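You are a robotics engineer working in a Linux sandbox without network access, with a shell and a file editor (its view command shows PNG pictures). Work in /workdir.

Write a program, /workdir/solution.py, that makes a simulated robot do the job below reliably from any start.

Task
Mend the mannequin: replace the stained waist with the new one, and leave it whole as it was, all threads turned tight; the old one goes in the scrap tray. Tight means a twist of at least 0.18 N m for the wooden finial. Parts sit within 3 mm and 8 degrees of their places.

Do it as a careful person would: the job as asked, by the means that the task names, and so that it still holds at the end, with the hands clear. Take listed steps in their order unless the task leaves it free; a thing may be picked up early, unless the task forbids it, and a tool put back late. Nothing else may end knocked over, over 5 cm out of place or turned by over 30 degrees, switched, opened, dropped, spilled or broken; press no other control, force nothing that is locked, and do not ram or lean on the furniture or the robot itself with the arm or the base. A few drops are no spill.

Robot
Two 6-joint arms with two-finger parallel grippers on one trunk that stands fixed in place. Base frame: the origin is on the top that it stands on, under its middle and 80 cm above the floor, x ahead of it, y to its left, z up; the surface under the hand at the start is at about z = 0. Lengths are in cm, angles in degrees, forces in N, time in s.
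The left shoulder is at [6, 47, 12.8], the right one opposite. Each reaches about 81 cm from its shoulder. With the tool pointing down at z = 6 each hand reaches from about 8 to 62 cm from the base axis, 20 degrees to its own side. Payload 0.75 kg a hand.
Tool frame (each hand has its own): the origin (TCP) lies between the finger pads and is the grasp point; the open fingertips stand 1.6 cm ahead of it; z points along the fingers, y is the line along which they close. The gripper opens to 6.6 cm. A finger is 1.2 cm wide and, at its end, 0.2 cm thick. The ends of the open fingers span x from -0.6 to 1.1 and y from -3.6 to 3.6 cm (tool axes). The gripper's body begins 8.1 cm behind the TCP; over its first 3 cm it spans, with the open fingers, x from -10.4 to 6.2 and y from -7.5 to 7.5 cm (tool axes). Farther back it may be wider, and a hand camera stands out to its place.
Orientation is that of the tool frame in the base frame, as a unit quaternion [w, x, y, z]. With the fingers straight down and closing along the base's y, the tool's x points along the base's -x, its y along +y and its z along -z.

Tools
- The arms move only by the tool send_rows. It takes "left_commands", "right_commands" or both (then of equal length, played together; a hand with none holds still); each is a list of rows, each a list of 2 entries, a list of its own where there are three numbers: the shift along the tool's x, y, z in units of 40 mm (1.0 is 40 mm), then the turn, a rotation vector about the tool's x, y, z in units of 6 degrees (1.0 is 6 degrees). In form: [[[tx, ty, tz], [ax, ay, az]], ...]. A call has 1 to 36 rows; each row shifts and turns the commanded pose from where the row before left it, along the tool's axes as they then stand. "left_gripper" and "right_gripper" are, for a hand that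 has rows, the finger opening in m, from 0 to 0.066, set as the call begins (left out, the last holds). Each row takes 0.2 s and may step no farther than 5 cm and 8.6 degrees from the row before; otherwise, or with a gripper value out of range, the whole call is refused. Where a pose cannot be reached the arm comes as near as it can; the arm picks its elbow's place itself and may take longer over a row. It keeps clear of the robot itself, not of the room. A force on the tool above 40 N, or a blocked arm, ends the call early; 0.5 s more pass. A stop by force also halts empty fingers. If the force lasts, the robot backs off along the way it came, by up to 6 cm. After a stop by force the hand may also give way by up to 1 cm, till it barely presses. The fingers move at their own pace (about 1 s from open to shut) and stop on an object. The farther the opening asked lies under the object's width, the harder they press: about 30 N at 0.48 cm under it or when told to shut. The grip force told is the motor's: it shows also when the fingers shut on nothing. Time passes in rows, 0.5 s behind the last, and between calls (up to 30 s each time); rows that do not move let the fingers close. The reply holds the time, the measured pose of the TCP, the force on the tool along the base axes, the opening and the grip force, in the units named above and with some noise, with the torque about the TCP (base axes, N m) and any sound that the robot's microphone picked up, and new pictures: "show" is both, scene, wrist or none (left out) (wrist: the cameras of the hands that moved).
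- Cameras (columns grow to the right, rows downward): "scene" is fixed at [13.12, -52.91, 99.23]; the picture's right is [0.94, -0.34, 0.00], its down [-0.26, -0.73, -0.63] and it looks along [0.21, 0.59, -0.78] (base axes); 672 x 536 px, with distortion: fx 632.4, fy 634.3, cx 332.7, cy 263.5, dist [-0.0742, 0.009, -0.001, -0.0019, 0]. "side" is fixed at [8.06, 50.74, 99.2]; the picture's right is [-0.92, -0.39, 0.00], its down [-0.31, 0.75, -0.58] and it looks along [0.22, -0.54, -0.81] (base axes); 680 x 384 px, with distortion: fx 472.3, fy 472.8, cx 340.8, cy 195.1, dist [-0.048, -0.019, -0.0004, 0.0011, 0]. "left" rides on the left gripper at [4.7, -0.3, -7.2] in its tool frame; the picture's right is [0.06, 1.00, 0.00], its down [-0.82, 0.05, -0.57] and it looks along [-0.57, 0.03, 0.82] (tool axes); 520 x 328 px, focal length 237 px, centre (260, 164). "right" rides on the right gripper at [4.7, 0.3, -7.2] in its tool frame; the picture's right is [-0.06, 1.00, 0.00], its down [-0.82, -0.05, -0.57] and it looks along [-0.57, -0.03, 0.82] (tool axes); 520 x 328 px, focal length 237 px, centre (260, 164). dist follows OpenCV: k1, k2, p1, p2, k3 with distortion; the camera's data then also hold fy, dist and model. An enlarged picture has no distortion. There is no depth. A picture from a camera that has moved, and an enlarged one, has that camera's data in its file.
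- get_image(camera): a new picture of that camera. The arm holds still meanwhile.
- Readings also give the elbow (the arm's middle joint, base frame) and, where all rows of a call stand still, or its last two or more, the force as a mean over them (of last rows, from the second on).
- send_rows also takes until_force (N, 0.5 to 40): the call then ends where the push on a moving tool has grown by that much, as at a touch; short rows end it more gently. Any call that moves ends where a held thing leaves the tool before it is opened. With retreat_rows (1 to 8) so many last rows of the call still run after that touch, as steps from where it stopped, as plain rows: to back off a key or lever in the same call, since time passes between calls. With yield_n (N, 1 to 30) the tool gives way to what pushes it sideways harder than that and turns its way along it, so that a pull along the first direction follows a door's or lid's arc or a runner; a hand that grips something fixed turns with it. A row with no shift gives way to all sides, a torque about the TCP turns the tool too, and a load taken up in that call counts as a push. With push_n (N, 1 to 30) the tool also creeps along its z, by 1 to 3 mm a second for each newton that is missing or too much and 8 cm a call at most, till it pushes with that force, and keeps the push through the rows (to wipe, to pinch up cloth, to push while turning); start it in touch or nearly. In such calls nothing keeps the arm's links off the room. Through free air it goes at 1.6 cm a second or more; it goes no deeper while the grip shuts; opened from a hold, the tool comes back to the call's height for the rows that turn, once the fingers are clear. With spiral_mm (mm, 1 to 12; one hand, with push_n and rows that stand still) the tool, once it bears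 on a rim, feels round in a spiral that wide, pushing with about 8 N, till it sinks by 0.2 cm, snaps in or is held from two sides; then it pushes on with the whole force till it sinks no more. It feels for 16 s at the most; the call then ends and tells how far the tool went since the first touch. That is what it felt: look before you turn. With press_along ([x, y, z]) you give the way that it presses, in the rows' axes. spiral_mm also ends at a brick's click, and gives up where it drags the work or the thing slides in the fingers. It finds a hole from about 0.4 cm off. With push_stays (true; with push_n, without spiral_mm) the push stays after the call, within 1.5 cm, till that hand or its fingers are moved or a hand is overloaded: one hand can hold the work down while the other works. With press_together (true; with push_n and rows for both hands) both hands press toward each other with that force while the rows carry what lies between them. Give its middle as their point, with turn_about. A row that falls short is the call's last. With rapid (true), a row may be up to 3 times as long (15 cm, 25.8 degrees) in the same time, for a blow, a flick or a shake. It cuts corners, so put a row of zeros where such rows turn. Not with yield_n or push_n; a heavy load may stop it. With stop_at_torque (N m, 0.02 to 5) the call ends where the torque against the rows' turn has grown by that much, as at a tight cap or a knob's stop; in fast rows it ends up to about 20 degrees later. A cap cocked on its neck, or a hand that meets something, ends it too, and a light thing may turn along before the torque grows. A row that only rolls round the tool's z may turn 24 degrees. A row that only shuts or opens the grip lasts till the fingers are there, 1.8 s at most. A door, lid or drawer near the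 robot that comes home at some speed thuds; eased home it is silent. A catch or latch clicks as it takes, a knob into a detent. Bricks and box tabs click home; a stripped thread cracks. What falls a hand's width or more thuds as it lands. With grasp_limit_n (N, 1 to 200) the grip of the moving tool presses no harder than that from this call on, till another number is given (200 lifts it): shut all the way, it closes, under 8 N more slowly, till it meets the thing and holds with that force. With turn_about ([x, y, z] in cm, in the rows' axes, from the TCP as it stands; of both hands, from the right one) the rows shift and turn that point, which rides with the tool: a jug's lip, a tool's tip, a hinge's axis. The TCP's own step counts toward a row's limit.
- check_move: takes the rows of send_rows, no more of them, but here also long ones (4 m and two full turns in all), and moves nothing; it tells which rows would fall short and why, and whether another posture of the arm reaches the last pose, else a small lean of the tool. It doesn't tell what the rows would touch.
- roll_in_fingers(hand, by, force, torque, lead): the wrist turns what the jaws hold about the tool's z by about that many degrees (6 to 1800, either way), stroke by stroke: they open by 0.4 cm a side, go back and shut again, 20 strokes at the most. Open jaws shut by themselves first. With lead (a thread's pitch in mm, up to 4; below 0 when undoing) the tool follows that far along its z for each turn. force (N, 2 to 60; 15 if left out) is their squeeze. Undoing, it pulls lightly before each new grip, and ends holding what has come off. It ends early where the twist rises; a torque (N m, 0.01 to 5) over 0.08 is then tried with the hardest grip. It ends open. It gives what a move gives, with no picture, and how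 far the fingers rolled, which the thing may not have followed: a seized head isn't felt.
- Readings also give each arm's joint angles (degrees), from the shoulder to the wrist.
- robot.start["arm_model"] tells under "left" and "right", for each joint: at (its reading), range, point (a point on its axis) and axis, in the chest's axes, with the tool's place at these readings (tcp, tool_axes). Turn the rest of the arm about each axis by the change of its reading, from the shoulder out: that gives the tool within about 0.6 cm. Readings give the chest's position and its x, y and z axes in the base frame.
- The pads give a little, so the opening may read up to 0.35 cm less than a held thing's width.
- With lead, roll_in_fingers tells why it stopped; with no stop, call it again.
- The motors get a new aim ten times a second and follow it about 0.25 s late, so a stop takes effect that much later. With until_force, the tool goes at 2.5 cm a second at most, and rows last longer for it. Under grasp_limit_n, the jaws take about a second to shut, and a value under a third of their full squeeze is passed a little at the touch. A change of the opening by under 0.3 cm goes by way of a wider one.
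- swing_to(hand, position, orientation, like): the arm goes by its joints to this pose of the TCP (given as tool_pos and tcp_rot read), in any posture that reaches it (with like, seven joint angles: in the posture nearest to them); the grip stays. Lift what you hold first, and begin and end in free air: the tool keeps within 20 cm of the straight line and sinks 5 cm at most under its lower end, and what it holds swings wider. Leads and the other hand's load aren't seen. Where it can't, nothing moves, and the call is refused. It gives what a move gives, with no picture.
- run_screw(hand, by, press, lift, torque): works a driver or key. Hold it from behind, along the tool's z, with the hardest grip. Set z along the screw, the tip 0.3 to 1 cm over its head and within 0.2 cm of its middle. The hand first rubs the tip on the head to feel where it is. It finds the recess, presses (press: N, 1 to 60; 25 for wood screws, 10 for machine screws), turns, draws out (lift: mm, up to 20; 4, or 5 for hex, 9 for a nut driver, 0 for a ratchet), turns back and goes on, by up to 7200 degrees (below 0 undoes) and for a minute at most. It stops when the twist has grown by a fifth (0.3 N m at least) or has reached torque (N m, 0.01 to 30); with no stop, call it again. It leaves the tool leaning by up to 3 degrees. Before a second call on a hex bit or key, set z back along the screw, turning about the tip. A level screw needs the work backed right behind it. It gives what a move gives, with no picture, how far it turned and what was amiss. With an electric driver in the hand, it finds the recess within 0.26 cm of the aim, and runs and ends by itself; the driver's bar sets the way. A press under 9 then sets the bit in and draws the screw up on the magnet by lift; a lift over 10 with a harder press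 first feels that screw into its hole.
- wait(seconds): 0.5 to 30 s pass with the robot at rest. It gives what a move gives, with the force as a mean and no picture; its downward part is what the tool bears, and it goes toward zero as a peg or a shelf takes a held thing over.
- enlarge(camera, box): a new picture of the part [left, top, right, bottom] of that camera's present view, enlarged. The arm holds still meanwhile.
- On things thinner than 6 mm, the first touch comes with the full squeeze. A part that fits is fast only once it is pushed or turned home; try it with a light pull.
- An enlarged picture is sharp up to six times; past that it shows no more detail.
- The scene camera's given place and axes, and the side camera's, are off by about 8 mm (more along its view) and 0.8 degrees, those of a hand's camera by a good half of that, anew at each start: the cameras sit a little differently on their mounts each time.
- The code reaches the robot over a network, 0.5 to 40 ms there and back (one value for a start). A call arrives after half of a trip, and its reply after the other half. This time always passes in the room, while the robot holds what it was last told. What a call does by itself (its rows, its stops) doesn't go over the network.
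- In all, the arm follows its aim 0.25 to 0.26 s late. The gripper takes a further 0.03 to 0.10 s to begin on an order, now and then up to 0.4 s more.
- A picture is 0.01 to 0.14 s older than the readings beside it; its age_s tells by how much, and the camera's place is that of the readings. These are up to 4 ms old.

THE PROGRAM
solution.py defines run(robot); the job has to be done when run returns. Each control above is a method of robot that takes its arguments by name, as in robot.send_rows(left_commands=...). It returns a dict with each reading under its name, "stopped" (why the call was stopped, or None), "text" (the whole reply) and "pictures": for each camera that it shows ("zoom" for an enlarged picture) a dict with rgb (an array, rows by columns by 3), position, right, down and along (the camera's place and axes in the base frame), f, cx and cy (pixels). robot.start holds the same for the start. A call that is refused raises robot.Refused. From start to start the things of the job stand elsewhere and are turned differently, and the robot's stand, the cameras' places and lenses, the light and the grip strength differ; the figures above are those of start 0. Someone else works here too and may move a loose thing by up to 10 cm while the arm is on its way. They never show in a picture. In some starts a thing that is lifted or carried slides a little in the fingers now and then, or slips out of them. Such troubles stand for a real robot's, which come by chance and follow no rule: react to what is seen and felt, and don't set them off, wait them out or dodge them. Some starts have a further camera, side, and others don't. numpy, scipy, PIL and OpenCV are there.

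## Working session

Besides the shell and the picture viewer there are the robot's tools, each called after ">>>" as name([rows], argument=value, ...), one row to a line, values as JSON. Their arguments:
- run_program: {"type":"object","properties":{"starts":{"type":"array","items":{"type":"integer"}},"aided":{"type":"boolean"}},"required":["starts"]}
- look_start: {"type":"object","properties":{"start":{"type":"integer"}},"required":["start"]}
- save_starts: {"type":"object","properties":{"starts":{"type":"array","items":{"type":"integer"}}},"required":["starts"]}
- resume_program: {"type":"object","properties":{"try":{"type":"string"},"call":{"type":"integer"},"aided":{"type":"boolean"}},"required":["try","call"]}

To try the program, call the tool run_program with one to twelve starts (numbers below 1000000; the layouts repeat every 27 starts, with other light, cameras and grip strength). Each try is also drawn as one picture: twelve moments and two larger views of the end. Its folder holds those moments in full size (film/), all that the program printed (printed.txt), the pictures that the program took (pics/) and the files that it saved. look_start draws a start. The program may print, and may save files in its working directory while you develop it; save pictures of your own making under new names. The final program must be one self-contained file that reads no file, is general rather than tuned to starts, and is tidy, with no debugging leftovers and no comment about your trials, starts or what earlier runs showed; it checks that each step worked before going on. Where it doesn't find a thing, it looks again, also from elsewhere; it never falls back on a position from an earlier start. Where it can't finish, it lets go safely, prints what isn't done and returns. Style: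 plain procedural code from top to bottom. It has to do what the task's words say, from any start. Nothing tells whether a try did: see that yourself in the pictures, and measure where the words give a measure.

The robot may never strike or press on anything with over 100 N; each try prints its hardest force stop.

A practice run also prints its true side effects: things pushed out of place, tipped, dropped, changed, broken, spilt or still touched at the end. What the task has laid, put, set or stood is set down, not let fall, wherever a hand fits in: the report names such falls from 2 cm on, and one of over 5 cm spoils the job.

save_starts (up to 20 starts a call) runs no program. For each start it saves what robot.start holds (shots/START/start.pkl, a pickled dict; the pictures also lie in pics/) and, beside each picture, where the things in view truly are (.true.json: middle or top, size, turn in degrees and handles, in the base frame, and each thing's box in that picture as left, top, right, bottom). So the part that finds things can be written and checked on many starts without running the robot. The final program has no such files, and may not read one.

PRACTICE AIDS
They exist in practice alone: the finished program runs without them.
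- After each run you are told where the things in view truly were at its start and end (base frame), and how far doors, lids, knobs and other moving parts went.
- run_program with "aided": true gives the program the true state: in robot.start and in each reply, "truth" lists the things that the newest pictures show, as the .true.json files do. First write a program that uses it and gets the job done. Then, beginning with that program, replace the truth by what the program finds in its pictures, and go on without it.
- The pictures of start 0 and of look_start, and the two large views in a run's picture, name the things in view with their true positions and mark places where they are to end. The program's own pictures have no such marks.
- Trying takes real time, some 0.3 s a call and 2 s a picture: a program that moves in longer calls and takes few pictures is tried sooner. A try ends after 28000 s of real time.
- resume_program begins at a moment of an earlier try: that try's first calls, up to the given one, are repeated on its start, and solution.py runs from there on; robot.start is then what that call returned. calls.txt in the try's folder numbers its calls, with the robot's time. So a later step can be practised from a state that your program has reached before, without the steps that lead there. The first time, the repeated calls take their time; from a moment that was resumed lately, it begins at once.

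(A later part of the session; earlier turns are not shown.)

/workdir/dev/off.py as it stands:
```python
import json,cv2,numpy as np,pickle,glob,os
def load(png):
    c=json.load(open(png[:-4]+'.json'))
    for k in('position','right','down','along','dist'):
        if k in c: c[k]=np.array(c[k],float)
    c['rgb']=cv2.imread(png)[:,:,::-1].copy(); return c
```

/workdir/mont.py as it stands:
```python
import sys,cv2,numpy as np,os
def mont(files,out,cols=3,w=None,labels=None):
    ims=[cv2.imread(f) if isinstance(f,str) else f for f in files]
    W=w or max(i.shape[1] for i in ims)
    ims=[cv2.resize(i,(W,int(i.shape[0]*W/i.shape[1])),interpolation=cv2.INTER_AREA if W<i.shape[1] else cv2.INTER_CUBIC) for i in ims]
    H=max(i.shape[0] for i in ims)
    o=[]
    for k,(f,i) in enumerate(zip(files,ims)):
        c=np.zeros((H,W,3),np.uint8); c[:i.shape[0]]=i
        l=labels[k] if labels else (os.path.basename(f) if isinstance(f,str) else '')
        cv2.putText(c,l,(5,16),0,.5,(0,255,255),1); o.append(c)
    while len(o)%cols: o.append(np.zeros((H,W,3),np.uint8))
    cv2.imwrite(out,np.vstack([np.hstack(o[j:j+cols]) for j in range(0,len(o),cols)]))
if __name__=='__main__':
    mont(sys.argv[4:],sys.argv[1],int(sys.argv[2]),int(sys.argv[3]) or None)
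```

```bash
cd /workdir/runs && for k in 100 101 102 104 106 107 108 109 110 111; do echo "== $k"; grep -E "SETBACK|MOVED|STOPPED|>>" 017_start$k/log.txt | grep -v torque | cut -c1-200 ; done
```

```text
== 100
[415 t760] SETBACK the new waist does not reach its seat ['put_on', 'move', 'put_on_post']
== 101
[291 t568] SETBACK something is in the way of the stained waist ['scrap', 'move', 'put_down']
[355 t687] SETBACK something is in the way of the stained waist ['scrap', 'move', 'put_down']
[422 t806] SETBACK something is in the way of the stained waist ['scrap', 'move', 'put_down']
[489 t930] SETBACK something is in the way of the stained waist ['scrap', 'move', 'put_down']
[556 t1052] SETBACK something is in the way of the stained waist ['scrap', 'move', 'put_down']
[615 t1165] SETBACK the tray is not where it was ['scrap', 'move', 'put_down', 'sight_tray', 'look_at']
== 102
== 104
== 106
[438 t816]    MOVED neck since 437 [20.5, -8.9, 1.1] -59.0 -> [27.6, -6.7, 1.1] -53.0 tilt 0
[439 t816] SETBACK the neck is not where it was ['put_on', 'move', 'approach', 'look_at']
== 107
[298 t606] SETBACK something is in the way of the stained waist ['scrap', 'move', 'put_down']
[357 t717] SETBACK the tray is not where it was ['scrap', 'move', 'put_down', 'sight_tray', 'look_at']
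== 108
[235 t471]    STOPPED stopped in row 8 (left hand): the held thing left the tool; the commanded pose is now the measured one []
[235 t471] SETBACK the arm was stopped: stopped in row 8 (left hand): the held thing left the tool; the commanded pose is now the measured one ['take_off', 'move', 'take_up', 'lift', 'glide', 'glide',
== 109
[205 t459]    STOPPED stopped in row 7 (left hand): the held thing left the tool; the commanded pose is now the measured one []
[205 t459] SETBACK the arm was stopped: stopped in row 7 (left hand): the held thing left the tool; the commanded pose is now the measured one ['take_off', 'move', 'take_up', 'lift', 'glide', 'glide',
== 110
[284 t568] SETBACK the tray is not where it was ['scrap', 'move', 'put_down', 'sight_tray', 'look_at']
== 111
[17 t33] SETBACK no pose to look from is within reach ['survey', 'find_stand', 'acquaint', 'best_pose']
```

```bash
cd /workdir/runs && for k in 108 109; do echo "== $k"; grep -n -B22 -A14 "held thing left the tool; the commanded pose is now the measured one \[\]" 017_start$k/log.txt | cut -c1-190 ; done
```

```text
== 108
192-[211 t433]    #51 look_at right neck 0.84 [0.04 0.09 0.  ] [ 0.1  0.1 -1.5] 0.2s neck [49.7, -5.0, 1.1] y-92.0 t0
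193-[211 t433] STEP take_off shoulder
194-[214 t438] find_on_post new waist -> False
195-[216 t438]    #52 spot scene new waist 0.23 [-0.98 -0.83 -0.26] [0.4 0.4 2.7] 0.8s new waist [48.0, -23.3, 2.0] y91.0 t0
196-[217 t438]    #53 spot scene new waist 0.23 [-0.63  0.67  0.61] [0.  0.3 2.6] 0.8s new waist [48.0, -23.3, 2.0] y91.0 t0
197-[218 t438]    #54 spot scene new waist 0.13 [0.88 1.43 0.75] [-0.2  0.5  5. ] 0.7s new waist [48.0, -23.3, 2.0] y91.0 t0
198-[219 t438]    #55 spot scene new waist 0.15 [ 1.29 -0.99 -0.04] [-0.   0.4 -1.8] 0.9s new waist [48.0, -23.3, 2.0] y91.0 t0
199-[221 t438]    #56 spot side new waist 0.82 [-0.5  -0.48 -0.14] [-0.1  0.   1.7] 0.5s new waist [48.0, -23.3, 2.0] y91.0 t0
200-[221 t438] faced_by_tape new waist -> None
201-[223 t447]    #57 find_front right new waist 0.65 [0.33 0.19 0.21] [-0.  -0.8  0.9] 0.2s new waist [48.0, -23.3, 2.0] y91.0 t0
202-[223 t447] faced_by_tape new waist -> 93
203-[223 t447] find new waist -> (array([ 46.54, -22.3 ,   0.  ]), 92, 'new waist [48.0, -23.3, 2.0] y91.0 t0')
204-[223 t447] plan_leg shoulder -> ('left', 45, array([18., 20.,  0.]), 0)
205-[226 t456]    #58 look_at_stand left stand 0.62 [-0.01  0.05 -0.12] [-0.6  0.2  0. ] 0.5s stand [32.0, -4.0, 13.0] y-90.0 t0
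206-[227 t458]       glide approach z27.0 [ 0.05 -0.05  0.04] 0.2 F [-1.   1.8  3.1] g 6.59
207-[228 t459]       glide approach z24.5 [-0.06 -0.01 -0.24] 0.3 F [-5.   7.5 -2.3] g 6.59
208-[229 t459]    #59 look_at_stand left stand 0.68 [-0.03  0.04 -0.02] [-0.4  0.1 -0.2] 0.5s stand [32.0, -4.0, 13.0] y-90.0 t0
209-[230 t462]       glide settle z22.1 [ 0.08  0.03 -0.15] 0.3 F [-4.2  6.6 -2.3] g 6.59
210-[231 t463]       glide settle z22.1 [ 0.09 -0.01 -0.11] 0.2 F [ 2.8 -3.3 -0.5] g 6.59
211-[232 t464] grasp left shoulder -> 4.51
212-[233 t466]       glide lift z23.0 [-0.    0.03 -0.25] 0.5 F [ 1.4 -2.3 -4. ] g 4.51
213-[234 t468]       glide lift z26.8 [ 0.01 -0.04 -0.13] 0.3 F [-2.8  3.5 -5. ] g 4.51
214:[235 t471]    STOPPED stopped in row 8 (left hand): the held thing left the tool; the commanded pose is now the measured one []
215-[235 t471] SETBACK the arm was stopped: stopped in row 8 (left hand): the held thing left the tool; the commanded pose is now the measured one ['take_off', 'move', 'take_up', 'lift', 'gl
216-[235 t471]       glide lift z30.7 [-0.19  0.07  0.38] 0.3 F [-3.1  4.8 -4.2] g 0.81
217-[241 t481]    #60 spot scene stand 0.55 [-0.65 -0.98 -0.05] [-0.1  0.1  1.2] 1.4s stand [32.0, -4.0, 13.0] y-90.0 t0
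218-[241 t481] faced_by_tape stand -> -89
219-[241 t481] find stand -> (array([30.32, -3.03,  0.  ]), -89, 'stand [32.0, -4.0, 13.0] y-90.0 t0')
220-[243 t489]    #61 look_at_stand left stand 0.56 [ 0.14 -0.11  0.02] [-0.1  0.1  0.1] 0.4s stand [32.0, -4.0, 13.0] y-90.0 t0
221-[245 t494]    #62 look_at_stand left stand 0.57 [-0.12  0.05 -0.01] [ 0.2 -0.1 -0. ] 0.5s stand [32.0, -4.0, 13.0] y-90.0 t0
222-[245 t494] acquaint left -> [ 0.67  0.53 -0.36 -0.9  -1.21  0.49 -2.61  1.19  0.21]
223-[248 t502]    #63 look_at_stand right stand 0.63 [0.09 0.01 0.14] [0.3 0.  0.2] 0.5s stand [32.0, -4.0, 13.0] y-90.0 t0
224-[250 t507]    #64 look_at_stand right stand 0.63 [-0.05  0.08  0.04] [-0.1 -0.9 -0.1] 0.5s stand [32.0, -4.0, 13.0] y-90.0 t0
225-[250 t507] acquaint right -> [ 0.98 -0.05  0.22  0.58  1.48  3.39 -0.39  0.16  0.19]
226-[253 t514] find_on_post new waist -> False
227-[255 t514]    #65 spot scene new waist 0.17 [-0.39 -0.57 -0.  ] [ 0.3 -0.1 -1.5] 0.7s new waist [48.0, -23.3, 2.0] y91.0 t0
228-[256 t514]    #66 spot scene new waist 0.19 [-1.48 -2.24 -1.64] [-0.1  0.  -1.3] 0.7s new waist [48.0, -23.3, 2.0] y91.0 t0
== 109
162-[179 t417]       glide lower z6.1 [-0.03  0.07 -0.15] 0.1 F [ 1.8 -1.7  1.4] g 3.0
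163-[180 t418]       glide lower z5.4 [ 0.03 -0.05  0.14] 0.3 F [-0.3  1.2  3.1] g 3.0
164-[181 t419]       glide lower z4.7 [ 0.02 -0.03  0.09] 0.2 F [-0.3  0.   2.9] g 3.0
165-[182 t421]       glide lower z4.0 [ 0.02 -0.05  0.03] 0.4 F [ 0.4 -1.1  2.4] g 3.0
166-[183 t422]       glide lower z3.3 [-0.02  0.05 -0.04] 0.2 F [-1.6  2.2  2.9] g 3.0
167-[184 t423]       glide lower z2.9 [-0.02  0.07 -0.04] 0.6 F [-2.7  4.9  2.1] g 3.0
168-[185 t425]       glide lower z2.5 [ 0.06 -0.07  0.02] 0.3 F [-0.3  0.2  3.3] g 3.0
169-[186 t426]       glide lower z2.1 [ 0.01 -0.01  0.  ] 0.4 F [-0.2  0.5  3.8] g 3.0
170-[187 t427]       glide lower z1.7 [ 0.03 -0.02  0.38] 0.3 F [-5.2  8.8  8.9] g 3.0
171-[188 t428] lower left -> (np.float64(-0.12), True)
172-[190 t431]       glide draw_back z3.9 [-0.04  0.05 -0.18] 0.5 F [ 2.2 -2.6 -6.3] g 6.59
173-[191 t433]       glide draw_back z7.8 [-0.08 -0.   -0.  ] 0.2 F [-4.8  5.1 -0.4] g 6.59
174-[192 t433]    #40 look_at left neck 0.79 [-0.05  0.03 -0.04] [-0.   0.1  0.1] 0.2s neck [17.7, 10.6, 1.1] y-179.0 t0
175-[192 t433] STEP take_off shoulder
176-[196 t442] plan_leg shoulder -> ('left', 45, array([18., 26.,  0.]), 30)
177-[198 t448]    #41 look_at_stand left stand 0.67 [-0.01 -0.08 -0.03] [-0.3  0.2  0. ] 0.3s stand [20.9, -5.8, 13.0] y-63.0 t0
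178-[199 t450]       glide approach z27.0 [ 0.04 -0.04  0.01] 0.3 F [-1.9  4.7 -0.7] g 6.59
179-[200 t452]       glide approach z24.5 [ 0.03  0.11 -0.14] 0.6 F [-1.4  7.4 -2.5] g 6.59
180-[201 t452]    #42 look_at_stand left stand 0.72 [-0.03  0.03 -0.02] [ 0.  0. -0.] 0.4s stand [20.9, -5.8, 13.0] y-63.0 t0
181-[202 t454]       glide settle z22.1 [ 0.1   0.   -0.02] 0.3 F [-2.1  7.9 -1.7] g 6.59
182-[203 t456] grasp left shoulder -> 4.45
183-[204 t457]       glide lift z23.2 [-0.01  0.03 -0.46] 0.5 F [ 1.1 -2.5 -5.4] g 4.45
184:[205 t459]    STOPPED stopped in row 7 (left hand): the held thing left the tool; the commanded pose is now the measured one []
185-[205 t459] SETBACK the arm was stopped: stopped in row 7 (left hand): the held thing left the tool; the commanded pose is now the measured one ['take_off', 'move', 'take_up', 'lift', 'gl
186-[205 t459]       glide lift z27.0 [ 0.02  0.01 -0.79] 0.1 F [ 0.7 -4.3  3.1] g 1.05
187-[211 t472]    #43 spot scene stand 0.66 [ 0.14 -0.57  0.06] [-0.   0.  -3.5] 1.4s stand [20.9, -5.8, 13.0] y-63.0 t0
188-[211 t472] faced_by_tape stand -> -63
189-[211 t472] find stand -> (array([21.15, -6.54,  0.  ]), -63, 'stand [20.9, -5.8, 13.0] y-63.0 t0')
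190-[213 t480]    #44 look_at_stand left stand 0.63 [ 0.09 -0.14  0.07] [ 0.1 -0.   0.1] 0.4s stand [20.9, -5.8, 13.0] y-63.0 t0
191-[215 t484]    #45 look_at_stand left stand 0.56 [-0.05  0.13 -0.09] [ 0.4 -0.3 -0.2] 0.4s stand [20.9, -5.8, 13.0] y-63.0 t0
192-[215 t484] acquaint left -> [ 0.99  0.4  -0.62 -4.56 -2.59 -3.04 -0.54 -0.14 -0.  ]
193-[218 t494]    #46 look_at_stand right stand 0.65 [-0.26 -0.07 -0.02] [ 0.1 -0.2 -0.2] 0.5s stand [20.9, -5.8, 13.0] y-63.0 t0
194-[220 t499]    #47 look_at_stand right stand 0.67 [0.23 0.17 0.22] [0.  0.3 0.5] 0.5s stand [20.9, -5.8, 13.0] y-63.0 t0
195-[220 t499] acquaint right -> [-2.41  0.31  0.52  2.14 -1.77 -1.59 -1.45 -0.71  0.22]
196-[225 t506] Traceback (most recent call last):
197-  File "solution.py", line 1707, in run
198-    try: _run(Spy(robot))
```

```bash
cd /workdir/runs && ls 017_start108 017_start108/film | head -60; sed -n '228,240p' 017_start108/calls.txt | cut -c1-250
```

```text
017_start108:
calls.txt
film
film.png
log.pkl
log.txt
pics
printed.txt
sb235.pkl
solution.py
st0.pkl
st169.pkl
st211.pkl
st37.pkl

017_start108/film:
00_0s.png
01_33s.png
02_49s.png
03_83s.png
04_121s.png
05_191s.png
06_243s.png
07_336s.png
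08_401s.png
09_481s.png
10_514s.png
11_522s.png
228 459.2 s send_rows
229 459.2 s get_image
230 461.6 s send_rows
231 463.0 s send_rows
232 464.5 s send_rows
233 466.0 s send_rows
234 468.3 s send_rows
235 470.6 s send_rows
236 474.1 s wait
237 476.1 s send_rows
238 476.8 s send_rows
239 481.3 s send_rows
240 481.3 s get_image
```

```bash
cd /workdir && tail -n 25 runs/017_start108/log.txt | cut -c1-200; cat runs/017_start108/printed.txt | tail -5; python3 - <<'E'
import pickle,numpy as np
for k in (108,109):
    L=pickle.load(open(f'runs/017_start{k}/log.pkl','rb'))['log']
    for e in L[-14:]:
        t=e['truth'].get('shoulder'); print(k,e['call'],e['tag'],{a:t[a] for a in ('centre','yaw','tilt','when')})
E
python3 mont.py v/a.png 2 1300 runs/017_start108/film/09_481s.png $(ls runs/017_start109/film/1[01]*.png | head -1)
```

```text
[262 t522]    #70 find_front right new waist 0.67 [0.21 0.12 0.  ] [ 0.  -0.6  0.9] 0.2s new waist [48.0, -23.3, 2.0] y91.0 t0
[262 t522] faced_by_tape new waist -> 93
[262 t522] find new waist -> (array([ 46.54, -22.3 ,   0.  ]), 92, 'new waist [48.0, -23.3, 2.0] y91.0 t0')
[264 t522] Traceback (most recent call last):
  File "solution.py", line 1707, in run
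    try: _run(Spy(robot))
         ~~~~^^^^^^^^^^^^
  File "solution.py", line 1627, in run
    trouble = persist(robot, step, name)
  File "solution.py", line 1704, in persist
    say('STEP',step.__name__,name); return _persist(robot,step,name)
                                           ~~~~~~~~^^^^^^^^^^^^^^^^^
  File "solution.py", line 1611, in persist
    take_stock(robot)
    ~~~~~~~~~~^^^^^^^
  File "solution.py", line 1248, in take_stock
    if name not in THINGS and name not in STACK and not find_on_post(robot, name):
                                                        ~~~~~~~~~~~~^^^^^^^^^^^^^
  File "solution.py", line 1685, in g
    r=f(*a,**k); say(name,*[x for x in a if isinstance(x,str)],'->',show(a,r)); return r
  File "solution.py", line 1234, in find_on_post
    seen, score, _ = locate([close], body_of(name), priors, [0.2, 0.2, 0.3, 1, 1, 2], middle_of(name), solids(), 4)
                     ~~~~~~^^^^^^^^^^^^^^^^^^^^^^^^^^^^^^^^^^^^^^^^^^^^^^^^^^^^^^^^^^^^^^^^^^^^^^^^^^^^^^^^^^^^^^^^
TypeError: locate() takes from 5 to 6 positional arguments but 7 were given

, score, _ = locate([close], body_of(name), priors, [0.2, 0.2, 0.3, 1, 1, 2], middle_of(name), solids(), 4)
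                     ~~~~~~^^^^^^^^^^^^^^^^^^^^^^^^^^^^^^^^^^^^^^^^^^^^^^^^^^^^^^^^^^^^^^^^^^^^^^^^^^^^^^^^^^^^^^^^
TypeError: locate() takes from 5 to 6 positional arguments but 7 were given

1 | setbacks: | the arm was stopped: stopped in row 8 (left hand): the held thing left the tool; the commanded pose is now the measured one
108 223 find_front {'centre': [32.0, -4.0, 21.2], 'yaw': -90.0, 'tilt': 0, 'when': 223}
108 226 look_at_stand {'centre': [32.0, -4.0, 21.2], 'yaw': -90.0, 'tilt': 0, 'when': 226}
108 229 look_at_stand {'centre': [32.0, -4.0, 21.2], 'yaw': -90.0, 'tilt': 0, 'when': 229}
108 241 spot {'centre': [32.0, -4.0, 21.2], 'yaw': -90.0, 'tilt': 0, 'when': 241}
108 243 look_at_stand {'centre': [32.0, -4.0, 21.2], 'yaw': -90.0, 'tilt': 0, 'when': 243}
108 245 look_at_stand {'centre': [32.0, -4.0, 21.2], 'yaw': -90.0, 'tilt': 0, 'when': 245}
108 248 look_at_stand {'centre': [32.0, -4.0, 21.2], 'yaw': -90.0, 'tilt': 0, 'when': 248}
108 250 look_at_stand {'centre': [32.0, -4.0, 21.2], 'yaw': -90.0, 'tilt': 0, 'when': 250}
108 255 spot {'centre': [32.0, -4.0, 21.2], 'yaw': -90.0, 'tilt': 0, 'when': 255}
108 256 spot {'centre': [32.0, -4.0, 21.2], 'yaw': -90.0, 'tilt': 0, 'when': 256}
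108 257 spot {'centre': [32.0, -4.0, 21.2], 'yaw': -90.0, 'tilt': 0, 'when': 257}
108 258 spot {'centre': [32.0, -4.0, 21.2], 'yaw': -90.0, 'tilt': 0, 'when': 258}
108 260 spot {'centre': [32.0, -4.0, 21.2], 'yaw': -90.0, 'tilt': 0, 'when': 260}
108 262 find_front {'centre': [32.0, -4.0, 21.2], 'yaw': -90.0, 'tilt': 0, 'when': 262}
109 144 look_in_hand {'centre': [20.9, -5.8, 21.2], 'yaw': -63.0, 'tilt': 0, 'when': 144}
109 160 look_at {'centre': [20.9, -5.8, 21.2], 'yaw': -63.0, 'tilt': 0, 'when': 160}
109 165 look_at_stand {'centre': [20.9, -5.8, 21.2], 'yaw': -63.0, 'tilt': 0, 'when': 165}
109 168 look_at_stand {'centre': [20.9, -5.8, 21.2], 'yaw': -63.0, 'tilt': 0, 'when': 168}
109 174 look_in_hand {'centre': [20.9, -5.8, 21.2], 'yaw': -63.0, 'tilt': 0, 'when': 174}
109 176 look_in_hand {'centre': [20.9, -5.8, 21.2], 'yaw': -63.0, 'tilt': 0, 'when': 176}
109 192 look_at {'centre': [20.9, -5.8, 21.2], 'yaw': -63.0, 'tilt': 0, 'when': 192}
109 198 look_at_stand {'centre': [20.9, -5.8, 21.2], 'yaw': -63.0, 'tilt': 0, 'when': 198}
109 201 look_at_stand {'centre': [20.9, -5.8, 21.2], 'yaw': -63.0, 'tilt': 0, 'when': 201}
109 211 spot {'centre': [20.9, -5.8, 21.2], 'yaw': -63.0, 'tilt': 0, 'when': 211}
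109 213 look_at_stand {'centre': [20.9, -5.8, 21.2], 'yaw': -63.0, 'tilt': 0, 'when': 213}
109 215 look_at_stand {'centre': [20.9, -5.8, 21.2], 'yaw': -63.0, 'tilt': 0, 'when': 215}
109 218 look_at_stand {'centre': [20.9, -5.8, 21.2], 'yaw': -63.0, 'tilt': 0, 'when': 218}
109 220 look_at_stand {'centre': [20.9, -5.8, 21.2], 'yaw': -63.0, 'tilt': 0, 'when': 220}
```

View /workdir/v/a.png

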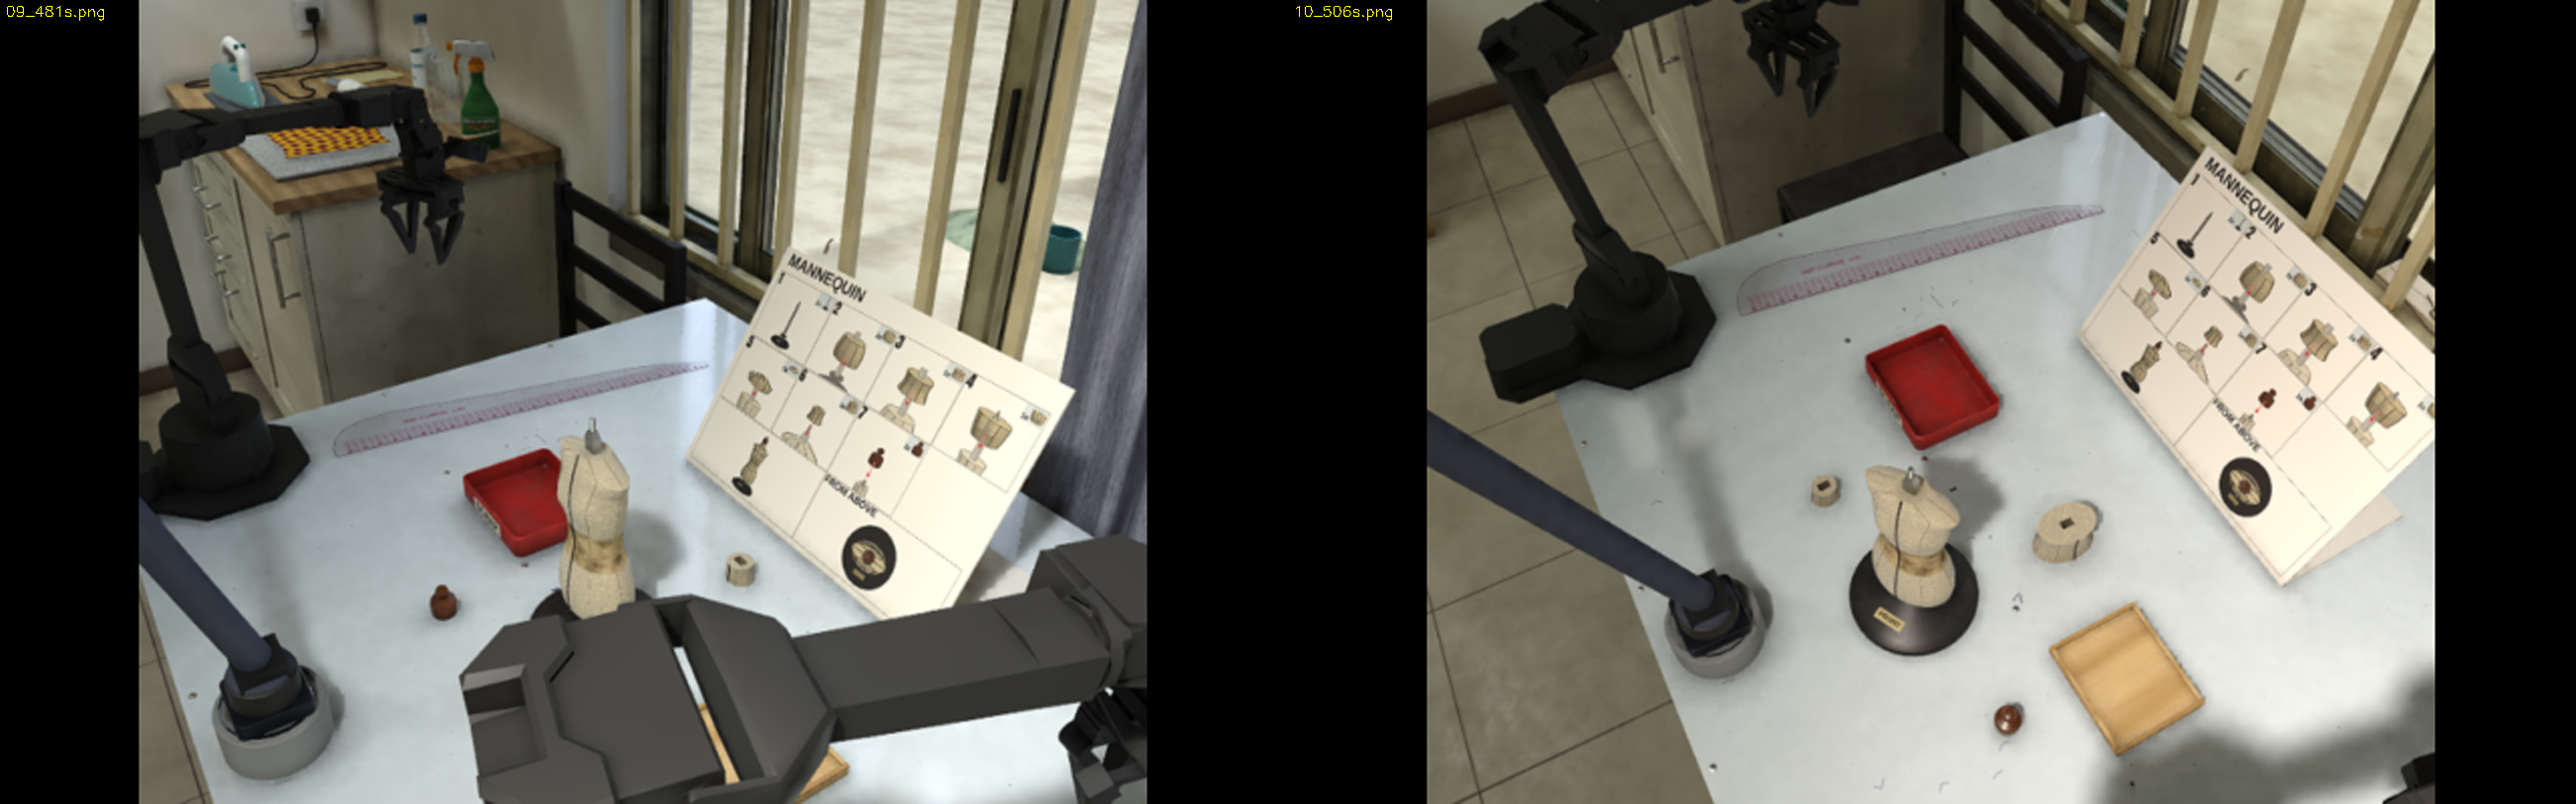

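```bash
cd /workdir/runs && for k in 100 101 103 105 106 107 110 111; do echo "== $k"; grep -E " tray |plan_leg stained|lower .* ->|stained waist" 017_start$k/log.txt | awk '/plan_leg stained/{f=1} f|| / tray /' | grep -v "look_in_hand\|STEP\|grasp" | head -8 | cut -c1-190 ; done; cat ../dev/c2.py; cat ../dev/vis.py
```

```text
== 100
[26 t51] find_on_post tray -> False
[28 t51]    #9 spot scene tray 0.57 [ 0.42 -3.94 -0.34] [ 0.1 -0.2  0. ] 0.4s tray(old) [36.0, 18.0, 1.5] y-90.0 t0
[28 t51] find tray -> (array([37.11, 18.69,  0.  ]), 90, 'tray(old) [36.0, 18.0, 1.5] y-90.0 t0')
[270 t549] plan_leg stained waist -> ('left', 58, array([37.11, 18.69,  0.4 ]), 0)
[286 t582]    #54 look_at left tray 0.60 [ 1.08 -0.28 -0.27] [ 1.7 -0.6  0.4] 0.2s tray [36.0, 18.0, 1.5] y-90.0 t0
[299 t599] lower left -> (np.float64(0.29), True)
[303 t604]    #56 look_at left stained waist 0.67 [ 0.16 -0.11  0.13] [-0.2 -0.4 -0.6] 0.3s stained waist [37.7, 18.0, 2.4] y0.0 t0
[334 t654] lower left -> (np.float64(0.03), True)
== 101
[26 t50] find_on_post tray -> False
[28 t50]    #9 spot scene tray 0.67 [-0.76  0.28  0.12] [-0.2  0.8  0.7] 0.4s tray(old) [36.0, 18.0, 1.5] y-90.0 t0
[28 t50] find tray -> (array([34.31, 18.36,  0.  ]), 91, 'tray(old) [36.0, 18.0, 1.5] y-90.0 t0')
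[266 t524] plan_leg stained waist -> ('left', 58, array([34.31, 18.36,  0.4 ]), 1)
[282 t555]    #54 look_at left tray 0.56 [ 1.86  0.59 -0.51] [-0.5 -1.6 -0.7] 0.2s tray [36.0, 18.0, 1.5] y-90.0 t0
[291 t568] lower left -> (np.float64(2.15), True)
[291 t568] SETBACK something is in the way of the stained waist ['scrap', 'move', 'put_down']
[311 t604] lower left -> (np.float64(0.19), True)
== 103
[26 t52] find_on_post tray -> False
[28 t52]    #9 spot scene tray 0.54 [ 0.6  -1.59 -0.17] [ 0.1  0.2 -0.2] 0.4s tray(old) [36.0, 18.0, 1.5] y-90.0 t0
[29 t52]    #10 spot scene tray 0.29 [-3.04  4.3   0.36] [-0.3 -0.1  0.2] 0.4s tray(old) [36.0, 18.0, 1.5] y-90.0 t0
[29 t52] find tray -> (array([37.49, 19.27,  0.  ]), 90, 'tray(old) [36.0, 18.0, 1.5] y-90.0 t0')
[268 t554] plan_leg stained waist -> ('left', 58, array([37.49, 19.27,  0.4 ]), 0)
[284 t585]    #55 look_at left tray 0.59 [ 1.19  0.29 -0.27] [ 1.1 -1.3 -0.3] 0.2s tray [36.0, 18.0, 1.5] y-90.0 t0
[298 t604] lower left -> (np.float64(0.18), True)
[302 t608]    #57 look_at left stained waist 0.79 [ 0.16 -0.13  0.18] [ 0.4 -0.2 -0.7] 0.2s stained waist [37.9, 18.6, 2.4] y0.0 t0
== 105
[26 t50] find_on_post tray -> False
[28 t50]    #9 spot scene tray 0.75 [-0.94 -0.15 -0.18] [-0.2  0.  -0.6] 0.4s tray(old) [36.0, 18.0, 1.5] y-90.0 t0
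[28 t50] find tray -> (array([37.93, 17.68,  0.  ]), 89, 'tray(old) [36.0, 18.0, 1.5] y-90.0 t0')
[262 t531] plan_leg stained waist -> ('left', 58, array([37.93, 17.68,  0.4 ]), -1)
[279 t564]    #50 look_at left tray 0.59 [ 1.82  0.63 -0.63] [-0.4 -1.5 -0.3] 0.2s tray [36.0, 18.0, 1.5] y-90.0 t0
[289 t578] lower left -> (np.float64(1.75), True)
[289 t578] SETBACK something is in the way of the stained waist ['scrap', 'move', 'put_down']
[309 t614] lower left -> (np.float64(0.13), True)
== 106
[26 t50] find_on_post tray -> False
[28 t50]    #9 spot scene tray 0.65 [-0.44 -0.24  0.27] [-0.8 -0.7 -1.2] 0.4s tray [36.0, 28.0, 1.5] y-90.0 t0
[28 t50] find tray -> (array([36.65, 26.99,  0.  ]), 89, 'tray [36.0, 28.0, 1.5] y-90.0 t0')
[255 t524] plan_leg stained waist -> ('left', 58, array([36.65, 26.99,  0.4 ]), 29)
[271 t557]    #50 look_at left tray 0.51 [ 0.68 -3.08 -0.27] [ 1.6 -1.1  3.9] 0.2s tray [36.0, 28.0, 1.5] y-90.0 t0
[284 t575] lower left -> (np.float64(0.33), True)
[288 t580]    #52 look_at left stained waist 0.65 [ 0.45 -0.25  0.  ] [ 0.3 -0.4  0.1] 0.3s stained waist [37.0, 24.8, 2.4] y33.0 t0
[316 t624] lower right -> (np.float64(14.79), False)
== 107
[26 t50] find_on_post tray -> False
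[29 t50]    #9 spot side tray 0.63 [-0.14 -1.21  0.55] [-1.4  0.9 -1.8] 0.3s tray [36.0, 28.0, 1.5] y-90.0 t0
[29 t50] find tray -> (array([37.31, 29.42,  0.  ]), 88, 'tray [36.0, 28.0, 1.5] y-90.0 t0')
[272 t560] plan_leg stained waist -> ('left', 58, array([37.31, 29.42,  0.4 ]), 28)
[288 t592]    #54 look_at left tray 0.47 [-0.64 -2.81 -1.89] [ 0.2  0.2 -0.3] 0.1s tray [36.0, 28.0, 1.5] y-90.0 t0
[298 t606] lower left -> (np.float64(1.8), True)
[298 t606] SETBACK something is in the way of the stained waist ['scrap', 'move', 'put_down']
[320 t644] lower left -> (np.float64(-0.29), True)
== 110
[26 t50] find_on_post tray -> False
[28 t50]    #9 spot scene tray 0.68 [ 0.7  -0.45 -1.09] [1.4 0.6 0.7] 0.4s tray(old) [36.0, 18.0, 1.5] y-90.0 t0
[28 t50] find tray -> (array([35.28, 16.8 ,  0.  ]), 91, 'tray(old) [36.0, 18.0, 1.5] y-90.0 t0')
[268 t536] plan_leg stained waist -> ('left', 58, array([35.28, 16.8 ,  0.4 ]), 1)
[284 t568]    #54 look_at left tray 0.38 [ 0.17 -0.42  0.06] [-0.   0.8 -1.6] 0.2s tray [36.0, 18.0, 1.5] y-90.0 t0
[284 t568] SETBACK the tray is not where it was ['scrap', 'move', 'put_down', 'sight_tray', 'look_at']
== 111
[29 t65] find_on_post tray -> False
[31 t65]    #10 spot scene tray 0.76 [-0.05 -0.09 -0.68] [ 0.4 -0.2 -1.5] 0.4s tray(old) [34.4, 17.7, 1.5] y-91.0 t0
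[31 t65] find tray -> (array([33.76, 16.22, -0.  ]), 89, 'tray(old) [34.4, 17.7, 1.5] y-91.0 t0')
[260 t550] plan_leg stained waist -> ('right', 58, array([ 36., -14.,   0.]), -60)
[289 t597] lower right -> (np.float64(-0.16), True)
[293 t602]    #52 look_at right stained waist 0.77 [0.01 0.04 0.07] [0.1 0.3 0.6] 0.3s stained waist [37.4, -12.1, 2.0] y-60.0 t0
[296 t608] plan_leg stained waist -> ('left', 32, array([33.76, 16.22,  0.4 ]), 89)
[298 t613]    #53 look_at left stained waist 0.77 [ 0.08 -0.12  0.04] [-0.3 -0.2 -0.9] 0.3s stained waist [37.4, -12.1, 2.0] y-60.0 t0
exec(open('/workdir/dev/vis.py').read())
ims=[];lab=[]
for a in sys.argv[1:]:
    r,k=a.split(':'); e=pickle.load(open(f'runs/{r}/log.pkl','rb'))['log'][int(k)]; v=thaw(e['view'])
    ims.append(draw(v,e['body'],e['seen'],e['others'],k=640/v['size'][0])); lab.append('%s %s %.2f'%(a,e['tag'],e['score']))
mont(ims,'v/a.png',2,640,lab)
import os
_d=os.path.dirname('/workdir/dev/vis.py')
for _f in ('p0_head','p1_shapes','p2_vision','p3_kin','p4_motion','p5_plan','p6_look'): exec(compile(open(f'{_d}/{_f}.py').read(),_f,'exec'))
import sys; sys.path.insert(0,_d); sys.path.insert(0,_d+'/..')
from off import load
from mont import mont
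import pickle,json,glob
np.set_printoptions(precision=2, suppress=True, linewidth=170)
def draw(view,body,frame,others=(),im=None,k=1):
    if im is None: im=cv2.resize((view['rgb'][:,:,::-1]-20).astype(np.uint8),None,fx=k,fy=k,interpolation=cv2.INTER_CUBIC)
    p,d,kd,_=body_lines(view,body,frame,others)
    for u,c in zip(project(view,carry(frame,p)),kd):
        cv2.circle(im,tuple(np.round(((u+.5)*k-.5)*16).astype(int)),14,[(0,255,0),(255,255,0),(255,0,255),(0,0,255)][c],-1,cv2.LINE_AA,4)
    return im
def whole(names=("base","hip","waist","bust","shoulder","neck","finial")): return [(SHAPES[n],pose([0,0,FOOT[n]])) for n in names]
def q2R(q): return Rotation.from_quat([q[1],q[2],q[3],q[0]]).as_matrix()
def shot(i):
    s=pickle.load(open(f'{_d}/../shots/{i}/start.pkl','rb')); T={}
    for c in ['scene','side','left','right']:
        for t in json.load(open(f'{_d}/../shots/{i}/pics/000_{c}.true.json'))['things']:
            if 'centre' in t: T.setdefault(t['name'],t)
    return s,T
def whole(names=("base","hip","stained","bust","shoulder","neck","finial")): return [(SHAPES[n],pose([0,0,FOOT[n]])) for n in names]
def rview(run,name,cam=None):
    """picture of a run, with the white of its camera"""
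    v=view_of(load(f'{_d}/../runs/{run}/pics/{name}.png'))
    if cam is None:
        cam=name.split('_')[1]
        if cam=='zoom':
            cs={c:load(f'{_d}/../runs/{run}/pics/000_{c}.png') for c in('scene','side') if os.path.exists(f'{_d}/../runs/{run}/pics/000_{c}.png')}
            m=[c for c in cs if np.linalg.norm(cs[c]['position']-v['frame'][:3,3])<.1]
            cam=m[0] if m else 'right'
    v['white']=table_white(view_of(load(f'{_d}/../runs/{run}/pics/000_{cam}.png'))); v['cam']=cam
    return v

def thaw(v):
    v=dict(v); rgb=v['rgb'].astype(np.float32)+(20 if v['rgb'].dtype==np.uint8 else 0); v['rgb']=rgb; v['planes']=np.log(rgb)@PLANES; return v
```

```bash
cd /workdir && python3 dev/c2.py 017_start101:54 017_start106:50 017_start110:54 017_start101:9
```

```text
(no output)
```

View /workdir/v/a.png

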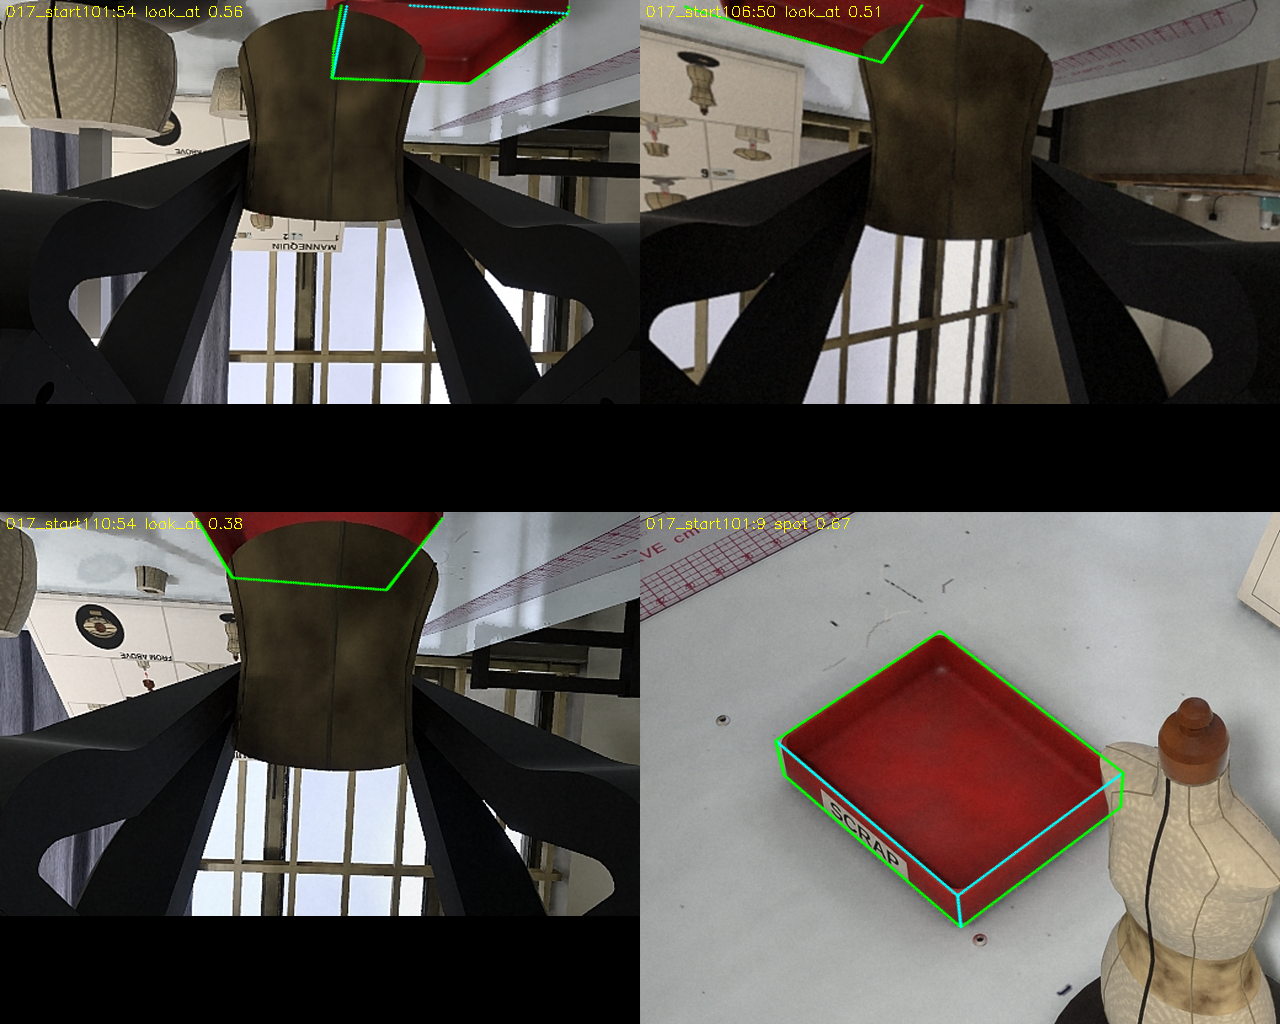

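```bash
cd /workdir && ls shots | wc -l; python3 - <<'E'
import json,glob,os,numpy as np
np.set_printoptions(precision=2,suppress=True)
fs=sorted(glob.glob('shots/*/pics/000_scene.json'),key=lambda f:int(f.split('/')[1]))+sorted(glob.glob('runs/017*/pics/000_scene.json'))
for f in fs:
    j=json.load(open(f)); s=f.replace('scene','side'); k=json.load(open(s)) if os.path.exists(s) else None
    print(f.split('/')[1],np.array(j['position']).round(0),np.array(j['along']),round(j['f']),'|',None if k is None else (np.array(k['position']).round(0),round(k['f'])))
E
```

```text
29
0 [ 13. -53.  99.] [ 0.21  0.59 -0.78] 632 | (array([ 8., 51., 99.]), 472)
1 [-23. -47.  87.] [ 0.55  0.5  -0.67] 670 | (array([ 2., 64., 87.]), 415)
2 [  7. -55.  95.] [ 0.24  0.52 -0.82] 575 | (array([11., 57., 95.]), 389)
3 [ 6. 57. 96.] [ 0.17 -0.56 -0.81] 510 | (array([ -8., -75., 123.]), 502)
4 [ -0. -59.  98.] [ 0.23  0.57 -0.79] 578 | (array([-39.,  71., 106.]), 502)
5 [-22. -59.  71.] [ 0.68  0.6  -0.43] 578 | (array([ -4.,  77., 121.]), 502)
6 [-25. -51.  83.] [ 0.58  0.53 -0.63] 627 | (array([-37.,  65., 115.]), 502)
7 [  3. -61.  91.] [ 0.28  0.6  -0.75] 562 | (array([ 2., 62., 89.]), 427)
8 [-28. -54.  74.] [ 0.68  0.5  -0.54] 579 | (array([-20., 127., 123.]), 502)
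9 [ 9. 54. 99.] [ 0.14 -0.51 -0.85] 516 | (array([ -8., -70., 126.]), 502)
10 [ -7. -56.  88.] [ 0.44  0.57 -0.69] 601 | (array([-5., 57., 88.]), 473)
11 [-24.  55.  80.] [ 0.61 -0.52 -0.6 ] 573 | (array([ -4., -68.,  80.]), 456)
12 [42. 75. 77.] [-0.13 -0.78 -0.61] 525 | (array([ -3., -12., 113.]), 486)
13 [-17. -58.  82.] [ 0.53  0.61 -0.59] 526 | (array([ -1.,  48., 100.]), 502)
14 [-19. -55.  78.] [ 0.56  0.6  -0.57] 669 | (array([-0., 69., 78.]), 423)
15 [ -5. -44. 100.] [ 0.35  0.48 -0.81] 670 | (array([ -1.,  47., 100.]), 502)
16 [ -9. -60.  85.] [ 0.45  0.59 -0.67] 631 | (array([-31.,  78., 107.]), 502)
17 [-24. -54.  74.] [ 0.68  0.52 -0.52] 575 | (array([-17.,  52.,  84.]), 460)
18 [-12. -61.  83.] [ 0.44  0.65 -0.62] 558 | (array([-16.,  60., 130.]), 502)
19 [  3. -58.  93.] [ 0.22  0.55 -0.81] 623 | (array([-1., 65., 86.]), 424)
20 [-28. -62. 121.] [ 0.45  0.47 -0.75] 670 | (array([ -7.,  76., 121.]), 502)
21 [-25.  70. 118.] [ 0.43 -0.54 -0.73] 670 | (array([ -3., -55.,  92.]), 488)
22 [-19. -49.  88.] [ 0.53  0.53 -0.66] 670 | (array([ 1., 63., 88.]), 423)
23 [ -6. -63.  84.] [ 0.43  0.63 -0.65] 614 | (array([-13.,  49.,  93.]), 470)
24 [-33. -74. 110.] [ 0.52  0.53 -0.67] 670 | (array([-5., 61., 87.]), 443)
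25 [-12. -43.  98.] [ 0.42  0.55 -0.72] 670 | (array([ 3., 53., 98.]), 502)
26 [  9. -53.  99.] [ 0.18  0.64 -0.75] 670 | (array([ 3., 51., 98.]), 478)
27 [  6. -51.  98.] [ 0.28  0.54 -0.79] 670 | (array([-5., 44., 98.]), 479)
28 [ -2. -58.  92.] [ 0.28  0.57 -0.77] 630 | (array([-16.,  49.,  92.]), 493)
017_start100 [-27. -59.  72.] [ 0.66  0.56 -0.49] 579 | (array([-12.,  82., 116.]), 502)
017_start101 [-11. -44.  96.] [ 0.44  0.45 -0.78] 642 | (array([-1., 63., 86.]), 427)
017_start102 [ -1. -65.  84.] [ 0.35  0.66 -0.66] 615 | (array([-20.,  52.,  84.]), 456)
017_start103 [-19. -52.  86.] [ 0.53  0.57 -0.63] 670 | (array([-11.,  82., 116.]), 502)
017_start104 [-22. -71. 119.] [ 0.42  0.52 -0.74] 670 | (array([-20.,  73., 119.]), 502)
017_start105 [-19. -57.  82.] [ 0.58  0.52 -0.62] 627 | (array([-23.,  95.,  93.]), 502)
017_start106 [  2. -57. 101.] [ 0.2   0.54 -0.82] 555 | (array([-10.,  37., 101.]), 502)
017_start107 [63. 67. 77.] [-0.37 -0.68 -0.63] 518 | (array([-61., 106., 119.]), 502)
017_start108 [ -6. -69.  73.] [ 0.46  0.73 -0.51] 665 | (array([69., 68., 76.]), 440)
017_start109 [ -0. -48. 100.] [ 0.29  0.52 -0.81] 645 | (array([11., 57., 96.]), 460)
017_start110 [ -0. -47.  99.] [ 0.36  0.5  -0.79] 670 | (array([ 1., 48., 99.]), 481)
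017_start111 [ 7. 59. 95.] [ 0.16 -0.59 -0.8 ] 507 | (array([ -3., -59.,  91.]), 499)
```

```bash
cd /workdir && python3 mont.py v/a.png 2 680 shots/3/pics/000_scene.png shots/12/pics/000_scene.png shots/8/pics/000_side.png runs/017_start107/pics/000_side.png
```

```text
(no output)
```

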